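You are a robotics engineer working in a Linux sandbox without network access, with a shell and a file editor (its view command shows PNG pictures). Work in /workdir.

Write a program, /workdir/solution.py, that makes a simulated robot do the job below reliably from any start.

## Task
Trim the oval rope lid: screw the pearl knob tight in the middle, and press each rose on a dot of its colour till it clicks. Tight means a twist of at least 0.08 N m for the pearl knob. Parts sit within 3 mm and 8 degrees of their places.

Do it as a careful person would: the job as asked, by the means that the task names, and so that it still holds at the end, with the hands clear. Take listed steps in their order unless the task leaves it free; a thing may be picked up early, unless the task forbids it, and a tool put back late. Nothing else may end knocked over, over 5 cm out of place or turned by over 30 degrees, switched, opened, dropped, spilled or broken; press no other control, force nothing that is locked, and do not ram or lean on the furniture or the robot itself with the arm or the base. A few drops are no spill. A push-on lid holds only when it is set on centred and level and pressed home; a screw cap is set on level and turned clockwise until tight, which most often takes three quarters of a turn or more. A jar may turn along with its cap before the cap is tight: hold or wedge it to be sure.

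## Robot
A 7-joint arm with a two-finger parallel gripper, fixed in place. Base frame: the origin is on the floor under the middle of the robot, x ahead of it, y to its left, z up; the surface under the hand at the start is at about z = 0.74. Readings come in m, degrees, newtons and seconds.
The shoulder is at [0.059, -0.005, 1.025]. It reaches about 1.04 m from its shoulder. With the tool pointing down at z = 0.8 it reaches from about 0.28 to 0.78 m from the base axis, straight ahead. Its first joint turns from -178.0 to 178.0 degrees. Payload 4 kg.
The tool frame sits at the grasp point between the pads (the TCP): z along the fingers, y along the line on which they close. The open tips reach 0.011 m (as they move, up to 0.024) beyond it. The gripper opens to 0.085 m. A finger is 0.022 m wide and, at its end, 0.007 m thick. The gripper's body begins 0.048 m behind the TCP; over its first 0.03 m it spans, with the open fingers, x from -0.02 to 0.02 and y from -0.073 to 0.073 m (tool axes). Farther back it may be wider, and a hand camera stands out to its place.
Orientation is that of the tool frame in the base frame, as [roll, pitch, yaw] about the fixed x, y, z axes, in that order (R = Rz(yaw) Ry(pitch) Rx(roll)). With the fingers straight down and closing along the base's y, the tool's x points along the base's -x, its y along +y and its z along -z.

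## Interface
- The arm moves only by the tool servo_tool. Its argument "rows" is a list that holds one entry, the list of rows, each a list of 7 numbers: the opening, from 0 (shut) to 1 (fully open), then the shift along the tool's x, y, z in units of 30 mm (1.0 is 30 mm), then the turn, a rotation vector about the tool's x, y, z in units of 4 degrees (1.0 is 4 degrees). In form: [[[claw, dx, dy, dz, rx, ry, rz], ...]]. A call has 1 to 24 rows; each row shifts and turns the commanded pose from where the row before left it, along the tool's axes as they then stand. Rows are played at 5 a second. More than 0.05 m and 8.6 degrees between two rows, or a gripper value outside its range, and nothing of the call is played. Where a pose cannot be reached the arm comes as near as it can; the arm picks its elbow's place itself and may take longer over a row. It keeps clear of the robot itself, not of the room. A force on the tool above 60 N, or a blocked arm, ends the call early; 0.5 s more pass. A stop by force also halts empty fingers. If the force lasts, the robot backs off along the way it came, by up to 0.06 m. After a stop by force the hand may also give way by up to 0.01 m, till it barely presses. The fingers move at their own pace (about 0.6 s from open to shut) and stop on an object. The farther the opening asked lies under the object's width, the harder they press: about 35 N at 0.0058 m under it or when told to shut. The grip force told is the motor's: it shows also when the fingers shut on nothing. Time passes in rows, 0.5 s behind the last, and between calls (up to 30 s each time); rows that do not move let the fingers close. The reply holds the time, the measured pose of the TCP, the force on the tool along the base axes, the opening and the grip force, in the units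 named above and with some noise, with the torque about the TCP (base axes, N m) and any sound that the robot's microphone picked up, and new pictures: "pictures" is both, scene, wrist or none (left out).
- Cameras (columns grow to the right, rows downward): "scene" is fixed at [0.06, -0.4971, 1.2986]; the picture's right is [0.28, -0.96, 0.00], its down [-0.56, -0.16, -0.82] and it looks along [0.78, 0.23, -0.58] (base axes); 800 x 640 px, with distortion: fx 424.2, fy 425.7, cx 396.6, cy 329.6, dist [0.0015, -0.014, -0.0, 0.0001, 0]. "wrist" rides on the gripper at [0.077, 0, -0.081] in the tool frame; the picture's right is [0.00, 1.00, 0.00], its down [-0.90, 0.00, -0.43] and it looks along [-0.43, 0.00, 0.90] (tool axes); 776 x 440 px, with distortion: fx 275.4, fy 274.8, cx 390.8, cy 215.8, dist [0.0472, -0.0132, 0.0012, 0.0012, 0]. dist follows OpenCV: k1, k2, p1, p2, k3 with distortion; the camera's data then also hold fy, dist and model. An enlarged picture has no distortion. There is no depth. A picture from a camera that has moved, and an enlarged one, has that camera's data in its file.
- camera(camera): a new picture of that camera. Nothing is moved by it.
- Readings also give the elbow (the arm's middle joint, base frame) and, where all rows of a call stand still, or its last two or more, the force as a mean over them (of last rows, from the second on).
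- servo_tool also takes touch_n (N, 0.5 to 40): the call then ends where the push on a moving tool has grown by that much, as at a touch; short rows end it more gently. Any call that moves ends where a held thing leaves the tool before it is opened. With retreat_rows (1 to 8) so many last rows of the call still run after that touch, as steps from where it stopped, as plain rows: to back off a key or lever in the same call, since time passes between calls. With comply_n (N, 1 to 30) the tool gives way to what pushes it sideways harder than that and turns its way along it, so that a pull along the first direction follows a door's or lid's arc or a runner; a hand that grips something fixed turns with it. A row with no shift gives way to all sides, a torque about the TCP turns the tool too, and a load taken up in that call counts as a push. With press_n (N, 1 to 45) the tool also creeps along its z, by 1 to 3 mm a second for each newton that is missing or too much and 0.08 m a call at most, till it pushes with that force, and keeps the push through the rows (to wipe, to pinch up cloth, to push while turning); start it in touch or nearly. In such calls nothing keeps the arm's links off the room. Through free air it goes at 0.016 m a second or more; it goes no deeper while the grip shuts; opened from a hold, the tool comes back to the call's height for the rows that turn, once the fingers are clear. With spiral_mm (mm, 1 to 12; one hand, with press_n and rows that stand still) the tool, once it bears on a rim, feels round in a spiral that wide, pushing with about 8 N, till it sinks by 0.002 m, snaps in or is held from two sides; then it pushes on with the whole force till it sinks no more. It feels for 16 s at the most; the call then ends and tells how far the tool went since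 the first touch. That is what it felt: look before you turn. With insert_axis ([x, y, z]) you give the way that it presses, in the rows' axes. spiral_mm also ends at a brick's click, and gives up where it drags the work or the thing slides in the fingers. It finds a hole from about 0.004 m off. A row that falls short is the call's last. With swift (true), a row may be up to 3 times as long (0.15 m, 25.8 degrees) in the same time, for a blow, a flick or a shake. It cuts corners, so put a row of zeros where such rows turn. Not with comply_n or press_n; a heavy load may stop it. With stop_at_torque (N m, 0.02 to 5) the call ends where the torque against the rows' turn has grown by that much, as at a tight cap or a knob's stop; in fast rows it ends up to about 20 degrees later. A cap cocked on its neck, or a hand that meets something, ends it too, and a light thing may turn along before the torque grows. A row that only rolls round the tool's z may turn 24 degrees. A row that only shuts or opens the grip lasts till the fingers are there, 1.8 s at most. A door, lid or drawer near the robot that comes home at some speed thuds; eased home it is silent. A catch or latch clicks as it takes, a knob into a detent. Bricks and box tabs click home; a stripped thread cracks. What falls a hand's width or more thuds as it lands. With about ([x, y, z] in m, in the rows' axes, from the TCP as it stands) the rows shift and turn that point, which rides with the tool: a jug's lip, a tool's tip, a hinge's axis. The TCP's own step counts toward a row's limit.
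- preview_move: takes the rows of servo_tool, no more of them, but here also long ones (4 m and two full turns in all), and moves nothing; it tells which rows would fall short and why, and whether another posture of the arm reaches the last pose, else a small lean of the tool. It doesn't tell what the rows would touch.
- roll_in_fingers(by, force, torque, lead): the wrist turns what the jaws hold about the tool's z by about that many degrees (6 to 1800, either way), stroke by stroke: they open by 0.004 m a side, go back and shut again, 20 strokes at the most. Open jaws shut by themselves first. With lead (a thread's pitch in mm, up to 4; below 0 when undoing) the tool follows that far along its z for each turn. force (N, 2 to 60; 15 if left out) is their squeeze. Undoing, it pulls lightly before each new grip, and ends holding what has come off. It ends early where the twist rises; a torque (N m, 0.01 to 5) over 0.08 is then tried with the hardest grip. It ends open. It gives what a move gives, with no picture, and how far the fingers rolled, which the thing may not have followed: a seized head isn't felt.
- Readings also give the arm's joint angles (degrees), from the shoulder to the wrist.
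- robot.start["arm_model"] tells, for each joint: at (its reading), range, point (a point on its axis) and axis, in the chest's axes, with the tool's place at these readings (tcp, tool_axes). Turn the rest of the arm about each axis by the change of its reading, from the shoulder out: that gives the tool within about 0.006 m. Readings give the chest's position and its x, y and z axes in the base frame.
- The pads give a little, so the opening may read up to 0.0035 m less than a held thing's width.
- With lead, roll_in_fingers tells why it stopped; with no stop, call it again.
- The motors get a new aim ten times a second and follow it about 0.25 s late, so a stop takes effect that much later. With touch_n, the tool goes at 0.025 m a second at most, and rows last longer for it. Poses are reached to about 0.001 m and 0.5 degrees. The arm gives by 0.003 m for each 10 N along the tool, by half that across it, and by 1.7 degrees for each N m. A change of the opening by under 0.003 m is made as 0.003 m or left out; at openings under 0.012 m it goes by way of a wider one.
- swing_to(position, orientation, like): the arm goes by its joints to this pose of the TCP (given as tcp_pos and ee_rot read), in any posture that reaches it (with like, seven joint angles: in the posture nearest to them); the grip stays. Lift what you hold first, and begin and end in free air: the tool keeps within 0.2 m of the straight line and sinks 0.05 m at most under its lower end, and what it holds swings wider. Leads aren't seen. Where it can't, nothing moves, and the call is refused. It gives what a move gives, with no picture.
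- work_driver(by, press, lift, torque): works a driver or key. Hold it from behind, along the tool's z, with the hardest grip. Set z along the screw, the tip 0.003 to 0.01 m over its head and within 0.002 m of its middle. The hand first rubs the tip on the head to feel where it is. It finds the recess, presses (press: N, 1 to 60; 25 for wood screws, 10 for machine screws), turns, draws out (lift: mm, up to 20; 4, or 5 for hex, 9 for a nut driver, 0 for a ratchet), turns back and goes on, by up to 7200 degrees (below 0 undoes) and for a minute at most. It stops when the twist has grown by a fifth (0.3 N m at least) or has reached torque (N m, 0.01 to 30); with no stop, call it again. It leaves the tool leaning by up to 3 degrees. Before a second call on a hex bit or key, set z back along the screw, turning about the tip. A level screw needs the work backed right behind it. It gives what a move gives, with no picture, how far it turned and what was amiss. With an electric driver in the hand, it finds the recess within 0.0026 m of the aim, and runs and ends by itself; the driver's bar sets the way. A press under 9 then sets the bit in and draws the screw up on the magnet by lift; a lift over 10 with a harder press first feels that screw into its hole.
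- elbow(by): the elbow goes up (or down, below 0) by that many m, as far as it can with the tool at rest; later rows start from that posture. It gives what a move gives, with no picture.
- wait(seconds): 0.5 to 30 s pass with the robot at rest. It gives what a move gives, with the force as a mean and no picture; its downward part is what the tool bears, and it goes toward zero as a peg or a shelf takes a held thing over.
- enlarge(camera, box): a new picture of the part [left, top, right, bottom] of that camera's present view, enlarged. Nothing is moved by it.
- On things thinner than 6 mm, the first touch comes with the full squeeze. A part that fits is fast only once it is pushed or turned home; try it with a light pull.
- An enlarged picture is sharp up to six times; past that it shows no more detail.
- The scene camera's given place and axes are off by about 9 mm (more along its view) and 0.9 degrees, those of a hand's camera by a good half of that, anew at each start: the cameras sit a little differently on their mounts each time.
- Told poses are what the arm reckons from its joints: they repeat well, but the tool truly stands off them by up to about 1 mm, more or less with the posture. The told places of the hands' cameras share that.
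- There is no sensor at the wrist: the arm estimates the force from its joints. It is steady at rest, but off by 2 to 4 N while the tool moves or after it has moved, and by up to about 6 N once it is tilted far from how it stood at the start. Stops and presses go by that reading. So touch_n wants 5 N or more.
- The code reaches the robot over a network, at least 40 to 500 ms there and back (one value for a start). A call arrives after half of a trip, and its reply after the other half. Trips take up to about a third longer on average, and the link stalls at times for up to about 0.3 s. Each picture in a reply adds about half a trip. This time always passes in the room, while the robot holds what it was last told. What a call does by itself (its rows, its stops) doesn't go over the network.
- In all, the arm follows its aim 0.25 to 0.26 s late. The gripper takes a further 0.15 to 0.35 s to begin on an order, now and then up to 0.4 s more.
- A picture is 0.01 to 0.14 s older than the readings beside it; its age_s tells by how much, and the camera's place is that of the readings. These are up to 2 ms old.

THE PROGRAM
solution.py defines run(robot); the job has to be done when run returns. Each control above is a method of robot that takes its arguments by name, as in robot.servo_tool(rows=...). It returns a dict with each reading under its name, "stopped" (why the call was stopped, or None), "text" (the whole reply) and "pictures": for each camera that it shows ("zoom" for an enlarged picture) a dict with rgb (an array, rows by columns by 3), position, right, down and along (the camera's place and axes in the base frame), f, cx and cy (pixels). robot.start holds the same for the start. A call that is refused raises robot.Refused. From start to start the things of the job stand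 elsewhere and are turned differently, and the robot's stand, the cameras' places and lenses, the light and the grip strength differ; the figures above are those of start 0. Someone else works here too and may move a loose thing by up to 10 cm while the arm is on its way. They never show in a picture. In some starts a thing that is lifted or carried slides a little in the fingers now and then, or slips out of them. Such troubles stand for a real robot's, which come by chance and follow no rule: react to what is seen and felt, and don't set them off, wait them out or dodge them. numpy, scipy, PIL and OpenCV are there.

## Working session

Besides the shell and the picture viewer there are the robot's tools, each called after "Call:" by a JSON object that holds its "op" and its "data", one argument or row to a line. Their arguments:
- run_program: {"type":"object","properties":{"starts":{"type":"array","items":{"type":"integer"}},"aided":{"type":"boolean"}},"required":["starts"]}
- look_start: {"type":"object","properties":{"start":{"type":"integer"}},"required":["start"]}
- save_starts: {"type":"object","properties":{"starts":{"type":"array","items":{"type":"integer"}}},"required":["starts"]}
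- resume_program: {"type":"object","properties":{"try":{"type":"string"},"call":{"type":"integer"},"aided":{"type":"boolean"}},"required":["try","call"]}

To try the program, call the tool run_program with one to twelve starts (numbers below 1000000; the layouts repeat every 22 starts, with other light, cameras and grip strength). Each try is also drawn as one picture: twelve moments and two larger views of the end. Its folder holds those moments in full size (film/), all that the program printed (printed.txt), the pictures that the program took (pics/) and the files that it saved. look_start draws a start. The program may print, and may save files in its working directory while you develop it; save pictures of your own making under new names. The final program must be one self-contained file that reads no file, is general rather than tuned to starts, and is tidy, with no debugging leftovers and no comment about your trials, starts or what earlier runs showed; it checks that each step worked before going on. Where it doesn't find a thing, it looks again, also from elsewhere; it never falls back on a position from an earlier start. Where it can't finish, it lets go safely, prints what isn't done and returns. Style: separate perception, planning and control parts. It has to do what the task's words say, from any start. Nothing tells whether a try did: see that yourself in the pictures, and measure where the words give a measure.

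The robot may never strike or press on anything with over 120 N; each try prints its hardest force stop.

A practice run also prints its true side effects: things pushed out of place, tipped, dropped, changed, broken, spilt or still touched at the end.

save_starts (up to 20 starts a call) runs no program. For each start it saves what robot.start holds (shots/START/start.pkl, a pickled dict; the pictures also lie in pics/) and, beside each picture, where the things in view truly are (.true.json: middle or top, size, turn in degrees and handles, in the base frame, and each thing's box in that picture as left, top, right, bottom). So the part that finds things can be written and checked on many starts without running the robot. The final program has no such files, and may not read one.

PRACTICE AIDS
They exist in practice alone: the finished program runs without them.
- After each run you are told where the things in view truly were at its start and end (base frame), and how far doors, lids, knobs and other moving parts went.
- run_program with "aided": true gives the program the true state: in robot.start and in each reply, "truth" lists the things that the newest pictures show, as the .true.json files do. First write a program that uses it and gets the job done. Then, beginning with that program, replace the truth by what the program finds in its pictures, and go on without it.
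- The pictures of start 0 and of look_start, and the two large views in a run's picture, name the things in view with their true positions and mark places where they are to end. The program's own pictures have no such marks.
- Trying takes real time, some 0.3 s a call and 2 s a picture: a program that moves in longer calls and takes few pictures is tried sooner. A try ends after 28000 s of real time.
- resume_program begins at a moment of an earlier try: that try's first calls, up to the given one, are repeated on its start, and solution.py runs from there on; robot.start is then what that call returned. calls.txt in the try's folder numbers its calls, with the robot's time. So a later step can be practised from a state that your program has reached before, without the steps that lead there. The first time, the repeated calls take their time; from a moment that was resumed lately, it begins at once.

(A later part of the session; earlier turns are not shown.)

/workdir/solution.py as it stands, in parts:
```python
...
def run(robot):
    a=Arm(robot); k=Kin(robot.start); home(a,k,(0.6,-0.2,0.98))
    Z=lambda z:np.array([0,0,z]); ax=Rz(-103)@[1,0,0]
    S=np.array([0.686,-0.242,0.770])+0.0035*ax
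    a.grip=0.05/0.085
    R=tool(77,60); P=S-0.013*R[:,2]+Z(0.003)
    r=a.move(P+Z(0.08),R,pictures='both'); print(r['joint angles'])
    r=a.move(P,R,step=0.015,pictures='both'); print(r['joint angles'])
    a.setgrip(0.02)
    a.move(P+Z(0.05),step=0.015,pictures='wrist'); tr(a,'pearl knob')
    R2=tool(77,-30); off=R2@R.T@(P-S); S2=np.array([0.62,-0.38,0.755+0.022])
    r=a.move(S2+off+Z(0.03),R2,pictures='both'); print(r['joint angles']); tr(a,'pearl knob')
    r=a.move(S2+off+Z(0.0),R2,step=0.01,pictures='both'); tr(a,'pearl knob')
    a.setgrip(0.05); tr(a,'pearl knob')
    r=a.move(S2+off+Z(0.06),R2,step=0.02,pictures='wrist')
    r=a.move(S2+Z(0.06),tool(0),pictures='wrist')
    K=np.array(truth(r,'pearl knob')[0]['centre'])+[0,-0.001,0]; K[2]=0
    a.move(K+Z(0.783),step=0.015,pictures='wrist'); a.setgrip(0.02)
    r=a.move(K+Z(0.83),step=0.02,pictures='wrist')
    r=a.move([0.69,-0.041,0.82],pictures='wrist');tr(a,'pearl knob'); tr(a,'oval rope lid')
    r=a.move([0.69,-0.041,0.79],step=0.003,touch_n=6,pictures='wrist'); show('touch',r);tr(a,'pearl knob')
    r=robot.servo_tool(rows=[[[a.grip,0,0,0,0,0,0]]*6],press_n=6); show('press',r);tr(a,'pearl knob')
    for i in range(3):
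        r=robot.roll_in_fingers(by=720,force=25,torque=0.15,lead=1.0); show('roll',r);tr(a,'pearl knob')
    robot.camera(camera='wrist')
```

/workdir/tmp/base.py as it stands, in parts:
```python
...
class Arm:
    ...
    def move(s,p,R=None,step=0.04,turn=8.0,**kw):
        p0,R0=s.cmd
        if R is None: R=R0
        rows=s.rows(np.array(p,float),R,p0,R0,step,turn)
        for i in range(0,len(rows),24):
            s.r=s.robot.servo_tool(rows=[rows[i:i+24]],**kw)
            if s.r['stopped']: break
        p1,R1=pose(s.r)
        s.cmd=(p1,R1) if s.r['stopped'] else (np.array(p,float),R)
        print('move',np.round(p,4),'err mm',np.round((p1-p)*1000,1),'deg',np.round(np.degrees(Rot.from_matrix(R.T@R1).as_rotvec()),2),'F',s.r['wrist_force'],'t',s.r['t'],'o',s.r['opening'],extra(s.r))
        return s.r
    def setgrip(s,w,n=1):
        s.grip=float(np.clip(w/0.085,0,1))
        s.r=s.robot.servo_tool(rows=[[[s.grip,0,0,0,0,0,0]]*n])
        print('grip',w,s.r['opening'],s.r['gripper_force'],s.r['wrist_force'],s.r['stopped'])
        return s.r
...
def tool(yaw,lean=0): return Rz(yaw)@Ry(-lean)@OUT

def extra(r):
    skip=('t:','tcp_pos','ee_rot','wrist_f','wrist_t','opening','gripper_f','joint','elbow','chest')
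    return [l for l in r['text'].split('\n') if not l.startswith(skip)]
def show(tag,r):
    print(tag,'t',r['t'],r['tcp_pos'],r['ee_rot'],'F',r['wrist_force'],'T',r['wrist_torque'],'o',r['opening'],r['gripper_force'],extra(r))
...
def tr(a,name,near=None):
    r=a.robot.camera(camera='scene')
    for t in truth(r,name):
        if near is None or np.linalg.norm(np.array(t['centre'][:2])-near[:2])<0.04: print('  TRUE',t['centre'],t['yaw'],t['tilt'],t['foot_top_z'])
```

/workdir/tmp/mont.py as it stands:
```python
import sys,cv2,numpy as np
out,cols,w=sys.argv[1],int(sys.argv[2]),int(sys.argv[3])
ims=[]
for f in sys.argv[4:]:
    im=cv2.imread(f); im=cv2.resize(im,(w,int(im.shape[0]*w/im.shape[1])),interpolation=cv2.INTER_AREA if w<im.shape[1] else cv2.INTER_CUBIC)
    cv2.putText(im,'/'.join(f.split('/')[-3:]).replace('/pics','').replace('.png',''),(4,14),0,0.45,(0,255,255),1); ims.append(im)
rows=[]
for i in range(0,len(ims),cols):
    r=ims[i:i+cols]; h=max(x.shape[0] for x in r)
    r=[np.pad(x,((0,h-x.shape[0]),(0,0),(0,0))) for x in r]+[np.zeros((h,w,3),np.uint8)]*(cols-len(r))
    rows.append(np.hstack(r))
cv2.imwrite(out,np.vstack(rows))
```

View /workdir/tmp/m.png

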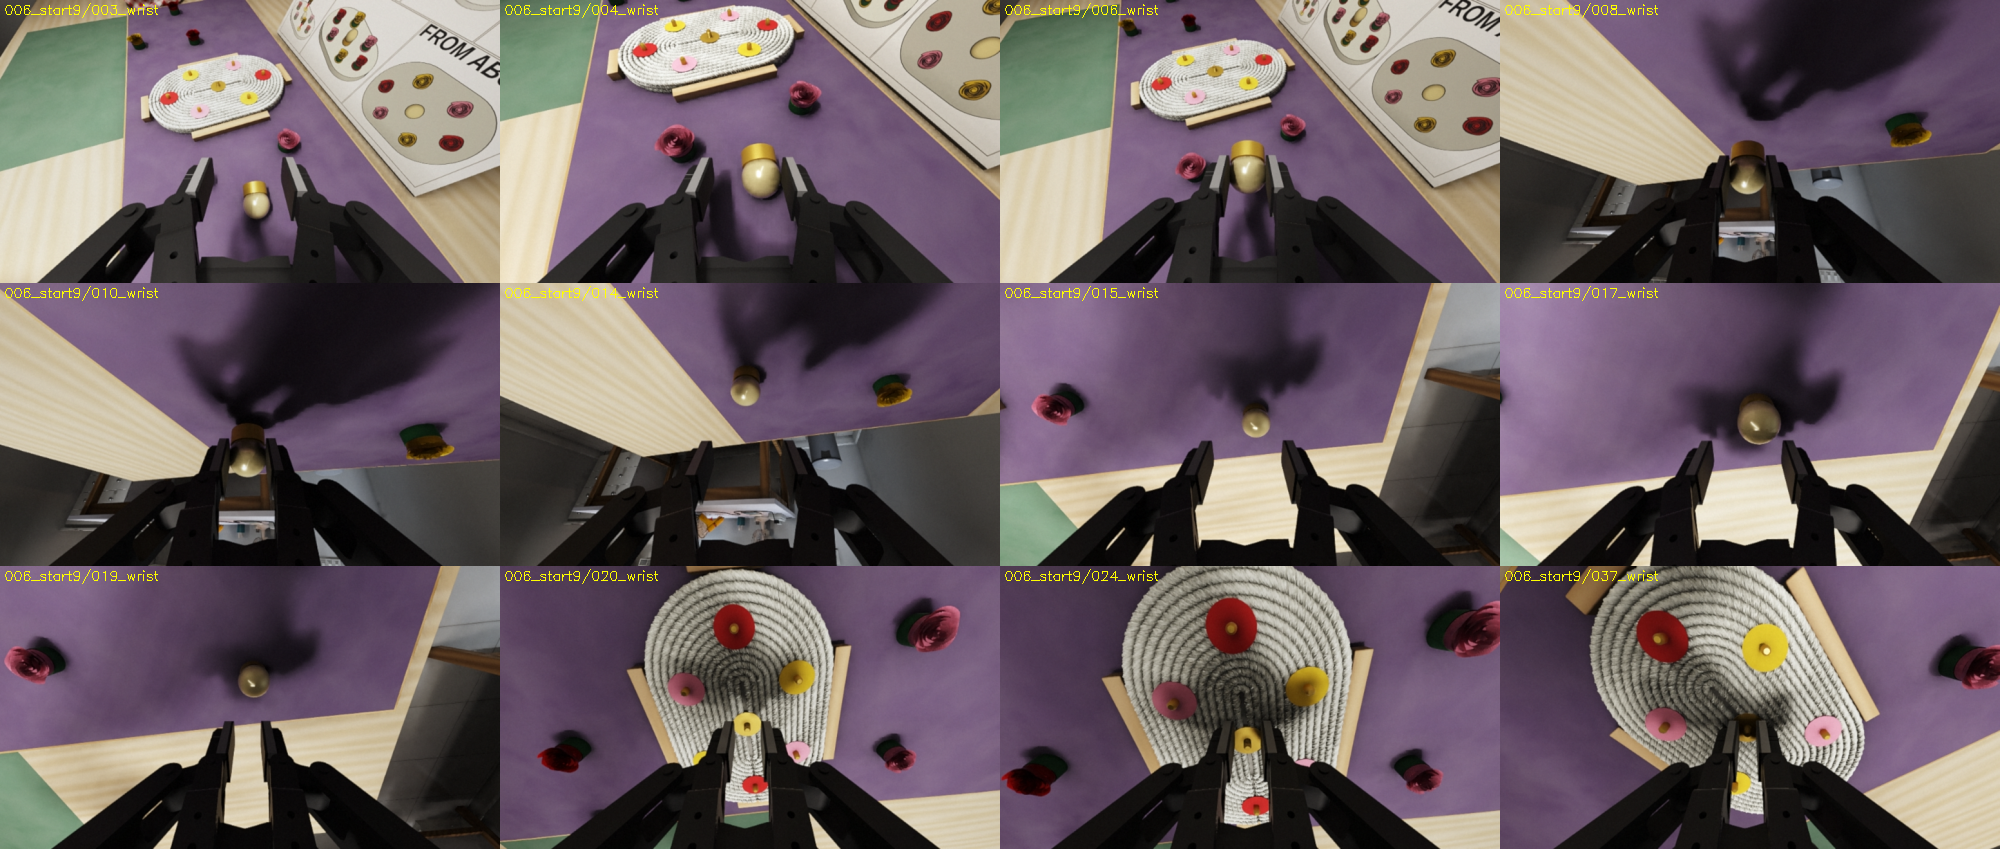

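```bash
cd /workdir; for f in solution.py tmp/base.py; do sed -i "s/if s.r\['stopped'\] else (np/if s.r['stopped'] or 'out of reach' in s.r['text'] or np.linalg.norm(p1-p)>0.004 else (np/" $f; done
sed -i 's/R=tool(77,60)/R=tool(77,52)/; s/R2=tool(77,-30)/R2=tool(77,-36)/; s/r=a.move(P+Z(0.08),R,pictures=.both.)/a.move(P+Z(0.08)-[0.05,0,0],R); r=a.move(P+Z(0.04),R)/; s/,pictures=.both.//' solution.py; tail -24 solution.py | head -8
```

```text
    a=Arm(robot); k=Kin(robot.start); home(a,k,(0.6,-0.2,0.98))
    Z=lambda z:np.array([0,0,z]); ax=Rz(-103)@[1,0,0]
    S=np.array([0.686,-0.242,0.770])+0.0035*ax
    a.grip=0.05/0.085
    R=tool(77,52); P=S-0.013*R[:,2]+Z(0.003)
    a.move(P+Z(0.08)-[0.05,0,0],R); r=a.move(P+Z(0.04),R); print(r['joint angles'])
    r=a.move(P,R,step=0.015); print(r['joint angles'])
    a.setgrip(0.02)
```

Call:
{"op": "run_program", "data": {
  "starts": [9],
  "aided": true
}}

```text
start 9: the program ran to its end; ended at 224 s after 32 calls; force stops 0; side effects: none; picture: runs/007_start9/film.png
truly, at the start (base frame, m): press rose middle [0.676, 0.133, 0.768], turned -112.0 degrees; press rose middle [0.754, -0.18, 0.768], turned -92.0 degrees; press rose middle [0.56, 0.158, 0.768], turned 99.0 degrees; press rose middle [0.651, 0.286, 0.768], turned -14.0 degrees; press rose middle [0.629, -0.192, 0.768], turned 14.0 degrees; press rose middle [0.732, -0.435, 0.768], turned 163.0 degrees; pearl knob middle [0.686, -0.241, 0.769], turned -13.0 degrees; napkin middle [0.626, 0.462, 0.759], its own corners [[0.63, 0.575, 0.741], [0.667, 0.483, 0.741], [0.585, 0.369, 0.741], [0.54, 0.522, 0.741]], 33% lying open
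truly, at the end (base frame, m): press rose middle [0.676, 0.133, 0.768], turned -112.0 degrees; press rose middle [0.754, -0.18, 0.768], turned -92.0 degrees; press rose middle [0.56, 0.158, 0.768], turned 99.0 degrees; press rose middle [0.651, 0.286, 0.768], turned -14.0 degrees; press rose middle [0.629, -0.192, 0.768], turned 14.0 degrees; press rose middle [0.732, -0.435, 0.768], turned 163.0 degrees; pearl knob middle [0.716, -0.22, 0.77], turned -60.0 degrees; oval rope lid middle [0.69, -0.04, 0.767], turned -1.0 degrees; purple work board middle [0.69, -0.1, 0.753], turned -90.0 degrees; leaflet middle [0.97, -0.083, 0.873], turned -90.0 degrees
1.7, -1.4] t 20.2 o 0.02 []
  TRUE [0.686, -0.241, 0.769] -13.0 88 [0.754, 0.785]
grip 0.05 0.0505 0.0 [-1.8, 1.7, -1.4] None
  TRUE [0.686, -0.241, 0.769] -13.0 88 [0.754, 0.785]
move [ 0.6224 -0.3696  0.8476] err mm [ 0.  -0.6 -0.7] deg [-0.04  0.5   0.08] F [0.7, 1.7, -0.8] t 24.0 o 0.0499 []
move [ 0.62  -0.38   0.837] err mm [1.  0.2 0.3] deg [ 0.1 -0.1  0.2] F [-0.7, 1.6, 0.6] t 27.2 o 0.0505 []
move [ 0.686 -0.242  0.783] err mm [ 0.6 -0.2  0.1] deg [ 0.   0.1 -0.1] F [0.1, 1.3, 0.1] t 30.3 o 0.0499 []
grip 0.02 0.02 0.1 [0.0, 1.1, 0.2] None
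move [ 0.686 -0.242  0.83 ] err mm [ 0.2 -0.4  1.1] deg [ 0.1  0.1 -0. ] F [2.5, 1.3, -1.3] t 33.3 o 0.0203 []
move [ 0.69  -0.041  0.82 ] err mm [ 0.6 -1.6  0.9] deg [-0.2  0.2  0. ] F [0.9, 1.8, -0.1] t 35.4 o 0.02 []
  TRUE [0.716, -0.22, 0.769] -60.0 88 [0.754, 0.785]
  TRUE [0.69, -0.04, 0.767] 0.0 0 [0.755, 0.78]
move [ 0.69  -0.041  0.79 ] err mm [ 0.1 -0.9  4.9] deg [-0.   0.1  0. ] F [-0.7, 1.0, 0.4] t 39.6 o 0.02 ["stopped in row 10: the force on the tool changed by as much as was asked; the commanded pose now lies on the row's line, as far along as the tool got"]
touch t 39.6 [0.6901, -0.0419, 0.7949] [180.0, -0.1, 0.0] F [-0.7, 1.0, 0.4] T [-0.13, 0.15, -0.02] o 0.02 0.0 ["stopped in row 10: the force on the tool changed by as much as was asked; the commanded pose now lies on the row's line, as far along as the tool got"]
  TRUE [0.716, -0.22, 0.769] -60.0 88 [0.754, 0.785]
press t 42.3 [0.6906, -0.042, 0.7948] [180.0, -0.1, 0.0] F [-2.9, 0.9, 6.8] T [-0.12, 0.32, -0.02] o 0.0203 0.0 ['mean force: [-2.61, 1.0, 5.79]']
  TRUE [0.716, -0.22, 0.769] -60.0 88 [0.754, 0.785]
roll t 109.5 [0.6897, -0.0412, 0.7964] [-179.7, 0.2, -78.1] F [-0.1, 1.1, -0.9] T [-0.13, 0.14, 0.17] o 0.0128 0.0 ['mean force: [-0.08, 1.01, -0.7]', 'fingers rolled: 617.0', 'strokes: 6']
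  TRUE [0.716, -0.22, 0.77] -60.0 87 [0.754, 0.785]
roll t 186.8 [0.69, -0.04, 0.7984] [-179.6, 0.2, 97.3] F [0.1, 0.8, -0.5] T [-0.17, -0.12, 0.18] o 0.0128 0.1 ['mean force: [0.14, 0.84, -0.4]', 'fingers rolled: 533.0', 'strokes: 8', 'stopped: the twist at the wrist rose to the torque asked for']
  TRUE [0.716, -0.22, 0.77] -60.0 87 [0.754, 0.785]
roll t 223.0 [0.6894, -0.0408, 0.7988] [179.8, 0.2, -47.0] F [0.5, 1.8, -0.6] T [-0.17, 0.01, 0.08] o 0.0128 0.1 ['mean force: [0.29, 1.73, -0.53]', 'fingers rolled: 312.0', 'strokes: 4', 'stopped: the twist at the wrist rose to the torque asked for']
  TRUE [0.716, -0.22, 0.77] -60.0 87 [0.754, 0.785]
```

```bash
cd /workdir; cat runs/007_start9/printed.txt | head -16 | cut -c1-250;  python3 tmp/mont.py tmp/m.png 3 600 $(ls runs/007_start9/pics/*wrist.png | tail -n 6) 
```

```text
move [ 0.6329 -0.2554  0.861 ] err mm [ 0.2 -0.   0.4] deg [-0.04 -0.2  -0.12] F [1.7, -1.0, 1.3] t 9.5 o 0.0499 []
move [ 0.6829 -0.2554  0.821 ] err mm [-20.6   1.   15.5] deg [-0.18 -0.2   0.06] F [0.2, 0.0, 0.6] t 10.9 o 0.0499 ['out of reach, approached as far as the arm can: row 2 (row 2: joint 4 at its end (1 is at the shoulder); short by 0.026 m and 0.0 de
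[-42.3, 89.7, -36.0, 1.8, -11.9, 110.9, 109.2]
move [ 0.6829 -0.2554  0.781 ] err mm [-18.6   1.5  47.7] deg [-0.32 -0.3  -0.06] F [2.8, -0.6, 0.8] t 11.9 o 0.0505 ['out of reach, approached as far as the arm can: row 1 (row 1: joint 4 at its end (1 is at the shoulder); short by 0.006 m and 0.0 d
[-42.0, 90.5, -35.9, 1.2, -11.9, 110.5, 109.7]
grip 0.02 0.02 0.1 [2.8, -0.5, 0.8] None
move [ 0.6829 -0.2554  0.831 ] err mm [-16.3   2.5  -2.7] deg [-0.28 -0.1   0.06] F [2.2, 0.5, 0.9] t 14.3 o 0.02 ['out of reach, approached as far as the arm can: row 1 (row 1: joint 4 at its end (1 is at the shoulder); short by 0.007 m and 0.0 degr
  TRUE [0.686, -0.241, 0.769] -13.0 88 [0.754, 0.785]
move [ 0.6224 -0.3696  0.8176] err mm [ 0.4 -0.4  0.3] deg [-0.08  0.4   0.16] F [0.2, 0.4, -0.3] t 18.1 o 0.0203 []
[-13.6, 60.2, 10.0, 61.5, 31.7, 59.0, 78.5]
  TRUE [0.686, -0.241, 0.769] -13.0 88 [0.754, 0.785]
move [ 0.6224 -0.3696  0.7876] err mm [ 0.1 -0.3  0.1] deg [-0.04  0.4   0.08] F [-1.5, 1.7, -1.4] t 20.2 o 0.02 []
  TRUE [0.686, -0.241, 0.769] -13.0 88 [0.754, 0.785]
grip 0.05 0.0505 0.0 [-1.8, 1.7, -1.4] None
  TRUE [0.686, -0.241, 0.769] -13.0 88 [0.754, 0.785]
move [ 0.6224 -0.3696  0.8476] err mm [ 0.  -0.6 -0.7] deg [-0.04  0.5   0.08] F [0.7, 1.7, -0.8] t 24.0 o 0.0499 []
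```

View /workdir/tmp/m.png

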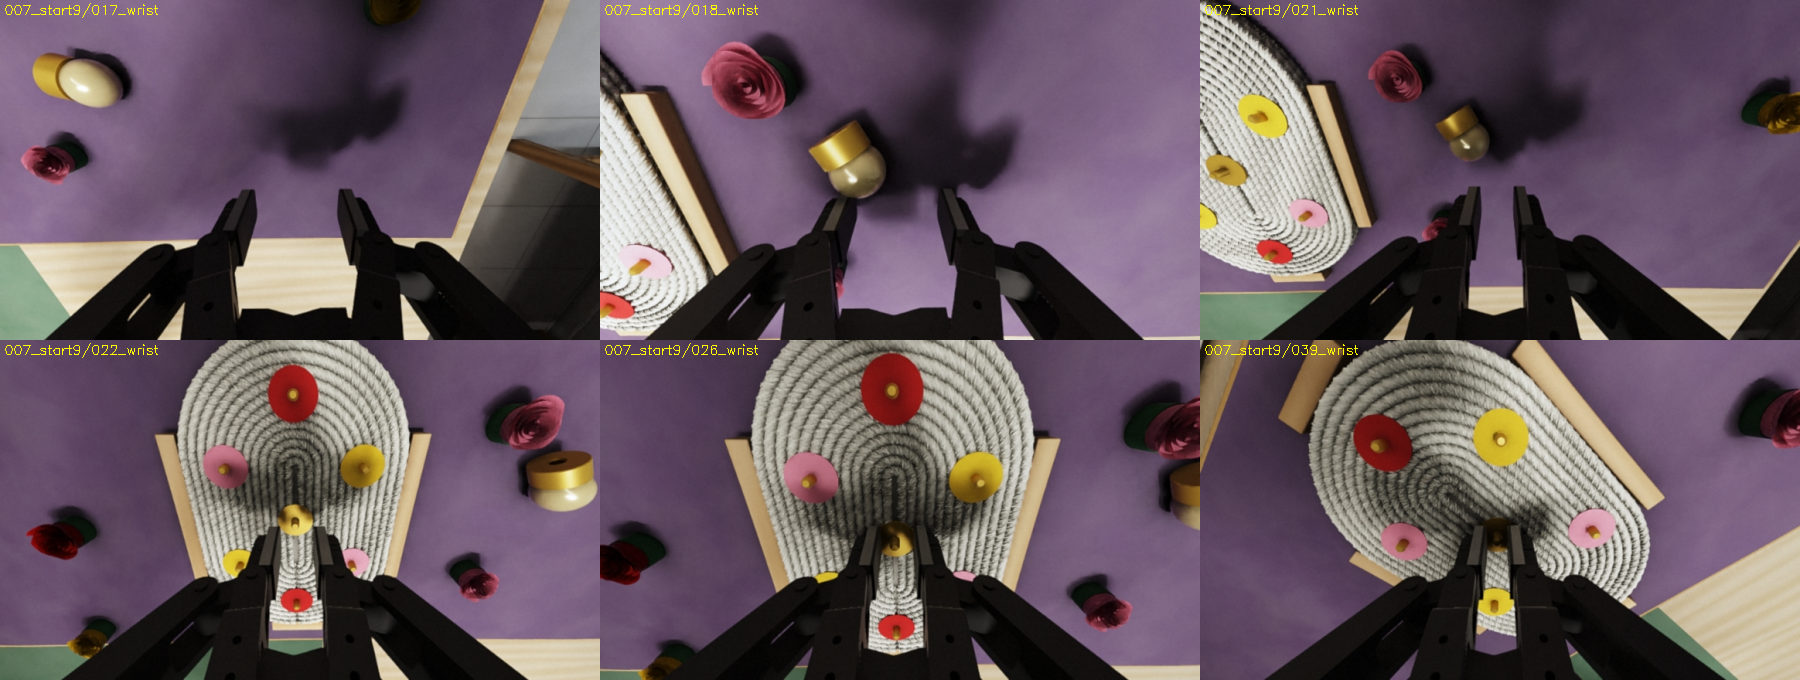

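```bash
cd /workdir; sed -n 8,18p runs/006_start9/calls.txt; cat tmp/base.py > solution.py; cat >> solution.py <<'E'
def run(robot):
    a=Arm(robot); Z=lambda z:np.array([0,0,z]); a.grip=0.05/0.085
    K=np.array([0.593,-0.380,0])
    a.move(K+Z(0.84),tool(0)); tr(a,'pearl knob')
    a.move(K+Z(0.783),step=0.015,pictures='wrist'); a.setgrip(0.02)
    r=a.move(K+Z(0.83),step=0.02,pictures='wrist')
    r=a.move([0.69,-0.041,0.82],pictures='wrist');tr(a,'pearl knob'); tr(a,'oval rope lid')
    r=a.move([0.69,-0.041,0.79],step=0.003,touch_n=6,pictures='wrist'); show('touch',r);tr(a,'pearl knob')
    r=robot.servo_tool(rows=[[[a.grip,0,0,0,0,0,0]]*6],press_n=6); show('press',r);tr(a,'pearl knob')
    for i in range(3):
        r=robot.roll_in_fingers(by=720,force=25,torque=0.15,lead=1.0); show('roll',r);tr(a,'pearl knob')
    robot.camera(camera='wrist')
E
```

```text
8 21.1 s camera
9 22.8 s servo_tool
10 23.4 s camera
11 25.0 s servo_tool
12 25.3 s camera
13 26.8 s servo_tool
14 30.3 s servo_tool
15 32.3 s servo_tool
16 33.8 s servo_tool
17 35.2 s servo_tool
18 38.7 s servo_tool
```

Call:
{"op": "resume_program", "data": {
  "try": "runs/006_start9",
  "call": 14,
  "aided": true
}}

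```text
start 9: the program ran to its end; ended at 229 s after 19 calls; force stops 0; side effects: none; picture: runs/008_start9/film.png
truly, at the start (base frame, m): press rose middle [0.676, 0.133, 0.768], turned -112.0 degrees; press rose middle [0.754, -0.18, 0.768], turned -92.0 degrees; press rose middle [0.56, 0.158, 0.768], turned 99.0 degrees; press rose middle [0.651, 0.286, 0.768], turned -14.0 degrees; press rose middle [0.629, -0.192, 0.768], turned 14.0 degrees; press rose middle [0.732, -0.435, 0.768], turned 163.0 degrees; pearl knob middle [0.686, -0.241, 0.769], turned -13.0 degrees; napkin middle [0.626, 0.462, 0.759], its own corners [[0.63, 0.575, 0.741], [0.667, 0.483, 0.741], [0.585, 0.369, 0.741], [0.54, 0.522, 0.741]], 33% lying open
truly, at the end (base frame, m): press rose middle [0.676, 0.133, 0.768], turned -112.0 degrees; press rose middle [0.754, -0.18, 0.768], turned -92.0 degrees; press rose middle [0.56, 0.158, 0.768], turned 99.0 degrees; press rose middle [0.651, 0.286, 0.768], turned -14.0 degrees; press rose middle [0.629, -0.192, 0.768], turned 14.0 degrees; press rose middle [0.732, -0.435, 0.768], turned 163.0 degrees; pearl knob middle [0.689, -0.04, 0.79], turned -16.0 degrees; oval rope lid middle [0.689, -0.04, 0.767], turned -1.0 degrees; purple work board middle [0.69, -0.1, 0.753], turned -90.0 degrees; leaflet middle [0.97, -0.083, 0.873], turned -90.0 degrees
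move [ 0.593 -0.38   0.84 ] err mm [-0.1  0.7 -1.3] deg [-0.4  0.1 -0.1] F [2.3, -0.3, -0.5] t 31.6 o 0.0508 []
  TRUE [0.593, -0.379, 0.773] -16.0 0 [0.755, 0.792]
move [ 0.593 -0.38   0.783] err mm [ 0.4 -0.1 -0.3] deg [-0.4  0.2 -0.1] F [1.4, -0.1, -1.2] t 33.6 o 0.0508 []
grip 0.02 0.0296 28.8 [1.2, -0.3, -1.5] None
move [ 0.593 -0.38   0.83 ] err mm [-0.3  0.2 -0.4] deg [-0.4  0.2 -0.1] F [-0.4, 0.4, 1.1] t 36.6 o 0.0296 []
move [ 0.69  -0.041  0.82 ] err mm [-0.8  0.9 -1.4] deg [ 0.   0.3 -0.1] F [0.6, 2.0, -2.3] t 39.5 o 0.0296 []
  TRUE [0.689, -0.04, 0.81] -17.0 0 [0.792, 0.828]
  TRUE [0.69, -0.04, 0.767] 0.0 0 [0.755, 0.78]
move [ 0.69  -0.041  0.79 ] err mm [ 0.   0.5 14.5] deg [ 0.   0.4 -0.1] F [1.1, 0.5, -0.2] t 42.8 o 0.0296 ["stopped in row 7: the force on the tool changed by as much as was asked; the commanded pose now lies on the row's line, as far along as the tool got"]
touch t 42.8 [0.69, -0.0405, 0.8045] [-180.0, -0.4, 0.1] F [1.1, 0.5, -0.2] T [0.01, 0.07, 0.09] o 0.0296 29.2 ["stopped in row 7: the force on the tool changed by as much as was asked; the commanded pose now lies on the row's line, as far along as the tool got"]
  TRUE [0.69, -0.04, 0.796] -17.0 0 [0.777, 0.814]
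press t 45.4 [0.6899, -0.0405, 0.8045] [-180.0, -0.5, 0.1] F [1.3, 0.4, 5.1] T [0.0, 0.16, 0.1] o 0.0296 28.8 ['mean force: [0.96, 0.19, 5.1]']
  TRUE [0.69, -0.04, 0.796] -17.0 0 [0.777, 0.814]
roll t 96.6 [0.6883, -0.0406, 0.8038] [-179.9, 0.0, 179.7] F [1.4, 1.1, 1.3] T [-0.25, 0.33, 0.05] o 0.0432 0.0 ['mean force: [1.38, 1.07, 1.4]', 'fingers rolled: 720.0', 'strokes: 5']
  TRUE [0.689, -0.04, 0.794] -17.0 0 [0.775, 0.812]
roll t 156.8 [0.6888, -0.0407, 0.8041] [179.3, 0.0, 179.5] F [0.6, 1.7, 0.1] T [-0.18, 0.17, 0.1] o 0.0423 0.1 ['mean force: [0.69, 1.49, 0.27]', 'fingers rolled: 720.0', 'strokes: 5']
  TRUE [0.689, -0.04, 0.792] -18.0 0 [0.773, 0.81]
roll t 227.6 [0.6886, -0.0404, 0.8063] [-179.5, 0.4, -120.4] F [1.2, 0.8, -1.0] T [-0.11, 0.27, 0.1] o 0.0423 0.0 ['mean force: [1.0, 1.0, -1.04]', 'fingers rolled: 682.0', 'strokes: 6', 'stopped: the twist at the wrist rose to the torque asked for']
  TRUE [0.689, -0.04, 0.79] -16.0 0 [0.771, 0.808]
```

```bash
cd /workdir; tail -5 runs/008_start9/calls.txt; cat tmp/base.py > solution.py; cat >> solution.py <<'E'
def run(robot):
    a=Arm(robot); Z=lambda z:np.array([0,0,z]); a.grip=0.045/0.085
    p,R=a.cmd
    a.move([0.6886,-0.0404,0.80],tool(60)); a.move([0.6886,-0.0404,0.80],tool(50)); print(a.r['wrist_torque'])
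    out=[]
    for i in range(3):
        r=robot.servo_tool(rows=[[[a.grip,0,0,0,0,0,0.5],[a.grip,0,0,0,0,0,0],[a.grip,0,0,0,0,0,0]]]); out.append((r['ee_rot'][2],r['wrist_torque'][2]))
    print('free',out); out=[]
    a.setgrip(0.02)
    for i in range(40):
        r=robot.servo_tool(rows=[[[a.grip,0,0,0,0,0,0.5],[a.grip,0,0,0,0,0,0],[a.grip,0,0,0,0,0,0]]]); out.append((r['ee_rot'][2],r['wrist_torque'][2],*extra(r)[1:]))
    print(out); tr(a,'pearl knob')
E
```

```text
29 156.8 s roll_in_fingers
30 157.1 s camera
31 227.6 s roll_in_fingers
32 227.9 s camera
33 228.4 s camera
```

Call:
{"op": "resume_program", "data": {
  "try": "runs/008_start9",
  "call": 32,
  "aided": true
}}

```text
start 9: the program ran to its end; ended at 296 s after 47 calls; force stops 0; side effects: rl knob is still touched; picture: runs/009_start9/film.png
truly, at the start (base frame, m): press rose middle [0.676, 0.133, 0.768], turned -112.0 degrees; press rose middle [0.754, -0.18, 0.768], turned -92.0 degrees; press rose middle [0.56, 0.158, 0.768], turned 99.0 degrees; press rose middle [0.651, 0.286, 0.768], turned -14.0 degrees; press rose middle [0.629, -0.192, 0.768], turned 14.0 degrees; press rose middle [0.732, -0.435, 0.768], turned 163.0 degrees; pearl knob middle [0.686, -0.241, 0.769], turned -13.0 degrees; napkin middle [0.626, 0.462, 0.759], its own corners [[0.63, 0.575, 0.741], [0.667, 0.483, 0.741], [0.585, 0.369, 0.741], [0.54, 0.522, 0.741]], 33% lying open
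truly, at the end (base frame, m): press rose middle [0.67, 0.141, 0.768], turned -112.0 degrees; press rose middle [0.748, -0.172, 0.768], turned -91.0 degrees; press rose middle [0.554, 0.165, 0.768], turned 99.0 degrees; press rose middle [0.644, 0.294, 0.768], turned -14.0 degrees; press rose middle [0.624, -0.184, 0.768], turned 15.0 degrees; press rose middle [0.727, -0.427, 0.768], turned 163.0 degrees; pearl knob middle [0.683, -0.031, 0.792], turned -14.0 degrees; oval rope lid middle [0.683, -0.031, 0.77], turned 0.0 degrees; purple work board middle [0.684, -0.092, 0.753], turned -90.0 degrees; leaflet middle [0.97, -0.083, 0.873], turned -90.0 degrees
move [ 0.6886 -0.0404  0.8   ] err mm [0.5 0.4 2.3] deg [-5.0e-02 -5.5e-01 -8.5e+01] F [-0.7, 0.0, 0.0] t 232.0 o 0.0455 ['out of reach, approached as far as the arm can: row 13 (row 13: joint 7 at its end (1 is at the shoulder); short by 0.0 m and 7.0 degrees)']
move [ 0.6886 -0.0404  0.8   ] err mm [ 0.5 -0.1  2.5] deg [ -0.18  -0.47 -95.  ] F [-0.8, 0.1, 0.4] t 233.0 o 0.0452 ['out of reach, approached as far as the arm can: row 1 (row 1: joint 7 at its end (1 is at the shoulder); short by 0.0 m and 8.0 degrees)']
[0.03, -0.06, 0.02]
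free [(145.0, 0.1), (145.0, 0.05), (145.0, 0.16)]
grip 0.02 0.0293 35.1 [0.5, 2.7, -1.0] None
[(144.5, 0.12), (144.4, 0.11), (144.4, 0.11), (144.4, 0.13), (144.3, 0.14), (144.3, 0.17), (144.3, 0.17), (144.3, 0.18), (144.3, 0.18), (144.3, 0.21), (144.3, 0.19), (144.1, 0.23), (144.1, 0.24), (144.1, 0.24), (144.1, 0.25), (143.9, 0.24), (143.8, 0.24), (143.8, 0.25), (143.8, 0.25), (143.7, 0.21), (143.7, 0.22), (143.7, 0.23), (143.7, 0.23), (143.6, 0.22), (143.6, 0.18), (143.6, 0.18), (143.4, 0.16), (143.4, 0.15), (143.3, 0.13), (143.3, 0.16), (143.3, 0.15), (143.3, 0.26), (143.2, 0.27), (143.2, 0.26), (143.2, 0.24), (143.1, 0.25), (143.1, 0.26), (143.0, 0.26), (143.0, 0.24), (143.0, 0.28)]
  TRUE [0.683, -0.031, 0.792] -14.0 1 [0.773, 0.811]
```

```bash
cd /workdir; sed -i 's/a.move(\[0.6886,-0.0404,0.80\],tool(60))/a.move([0.6886,-0.0404,0.80],tool(0)); a.move([0.6886,-0.0404,0.80],tool(60))/' solution.py
```

```text
(no output)
```

Call:
{"op": "resume_program", "data": {
  "try": "runs/008_start9",
  "call": 32,
  "aided": true
}}

```text
start 9: the program ran to its end; ended at 298 s after 48 calls; force stops 0; side effects: rl knob is still touched; picture: runs/010_start9/film.png
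truly, at the start (base frame, m): press rose middle [0.676, 0.133, 0.768], turned -112.0 degrees; press rose middle [0.754, -0.18, 0.768], turned -92.0 degrees; press rose middle [0.56, 0.158, 0.768], turned 99.0 degrees; press rose middle [0.651, 0.286, 0.768], turned -14.0 degrees; press rose middle [0.629, -0.192, 0.768], turned 14.0 degrees; press rose middle [0.732, -0.435, 0.768], turned 163.0 degrees; pearl knob middle [0.686, -0.241, 0.769], turned -13.0 degrees; napkin middle [0.626, 0.462, 0.759], its own corners [[0.63, 0.575, 0.741], [0.667, 0.483, 0.741], [0.585, 0.369, 0.741], [0.54, 0.522, 0.741]], 33% lying open
truly, at the end (base frame, m): press rose middle [0.676, 0.133, 0.768], turned -112.0 degrees; press rose middle [0.754, -0.18, 0.768], turned -92.0 degrees; press rose middle [0.56, 0.158, 0.768], turned 99.0 degrees; press rose middle [0.651, 0.286, 0.768], turned -14.0 degrees; press rose middle [0.629, -0.192, 0.768], turned 14.0 degrees; press rose middle [0.732, -0.435, 0.768], turned 163.0 degrees; pearl knob middle [0.689, -0.04, 0.79], turned -18.0 degrees; oval rope lid middle [0.689, -0.04, 0.767], turned -2.0 degrees; purple work board middle [0.69, -0.1, 0.753], turned -90.0 degrees; leaflet middle [0.97, -0.083, 0.873], turned -90.0 degrees
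move [ 0.6886 -0.0404  0.8   ] err mm [ 0.4  0.  -0.1] deg [-0.  -0.2 -0.1] F [-0.6, 1.0, 1.1] t 232.1 o 0.0455 []
move [ 0.6886 -0.0404  0.8   ] err mm [ 0.2  0.  -0.5] deg [-0.  -0.1 -0.3] F [-1.0, 1.1, -1.2] t 234.4 o 0.0455 []
move [ 0.6886 -0.0404  0.8   ] err mm [-0.1 -0.8 -0.5] deg [ 0.1 -0.1 -0.2] F [0.6, 1.8, -1.0] t 235.6 o 0.0455 []
[-0.23, 0.17, 0.02]
free [(48.4, 0.01), (46.0, 0.06), (44.0, 0.04)]
grip 0.02 0.0296 34.5 [0.8, 0.0, -0.3] None
[(42.4, 0.24), (41.0, 0.48), (39.0, 0.43), (37.2, 0.61), (35.2, 0.75), (33.2, 0.71), (31.2, 0.62), (29.4, 0.69), (27.1, 0.68), (25.1, 0.52), (22.9, 0.52), (21.4, 0.63), (19.0, 0.59), (17.0, 0.62), (15.0, 0.59), (12.7, 0.41), (10.8, 0.6), (9.1, 0.51), (7.1, 0.65), (5.3, 0.76), (3.2, 0.75), (1.1, 0.82), (-1.0, 0.68), (-2.8, 0.8), (-4.7, 0.71), (-6.7, 0.63), (-8.8, 0.52), (-11.2, 0.38), (-13.3, 0.44), (-15.3, 0.6), (-17.0, 0.6), (-19.0, 0.69), (-20.9, 0.75), (-22.7, 0.81), (-24.8, 0.82), (-26.8, 0.89), (-29.0, 0.79), (-30.9, 0.72), (-32.9, 0.73), (-35.3, 0.65)]
  TRUE [0.689, -0.04, 0.79] -18.0 0 [0.771, 0.808]
```

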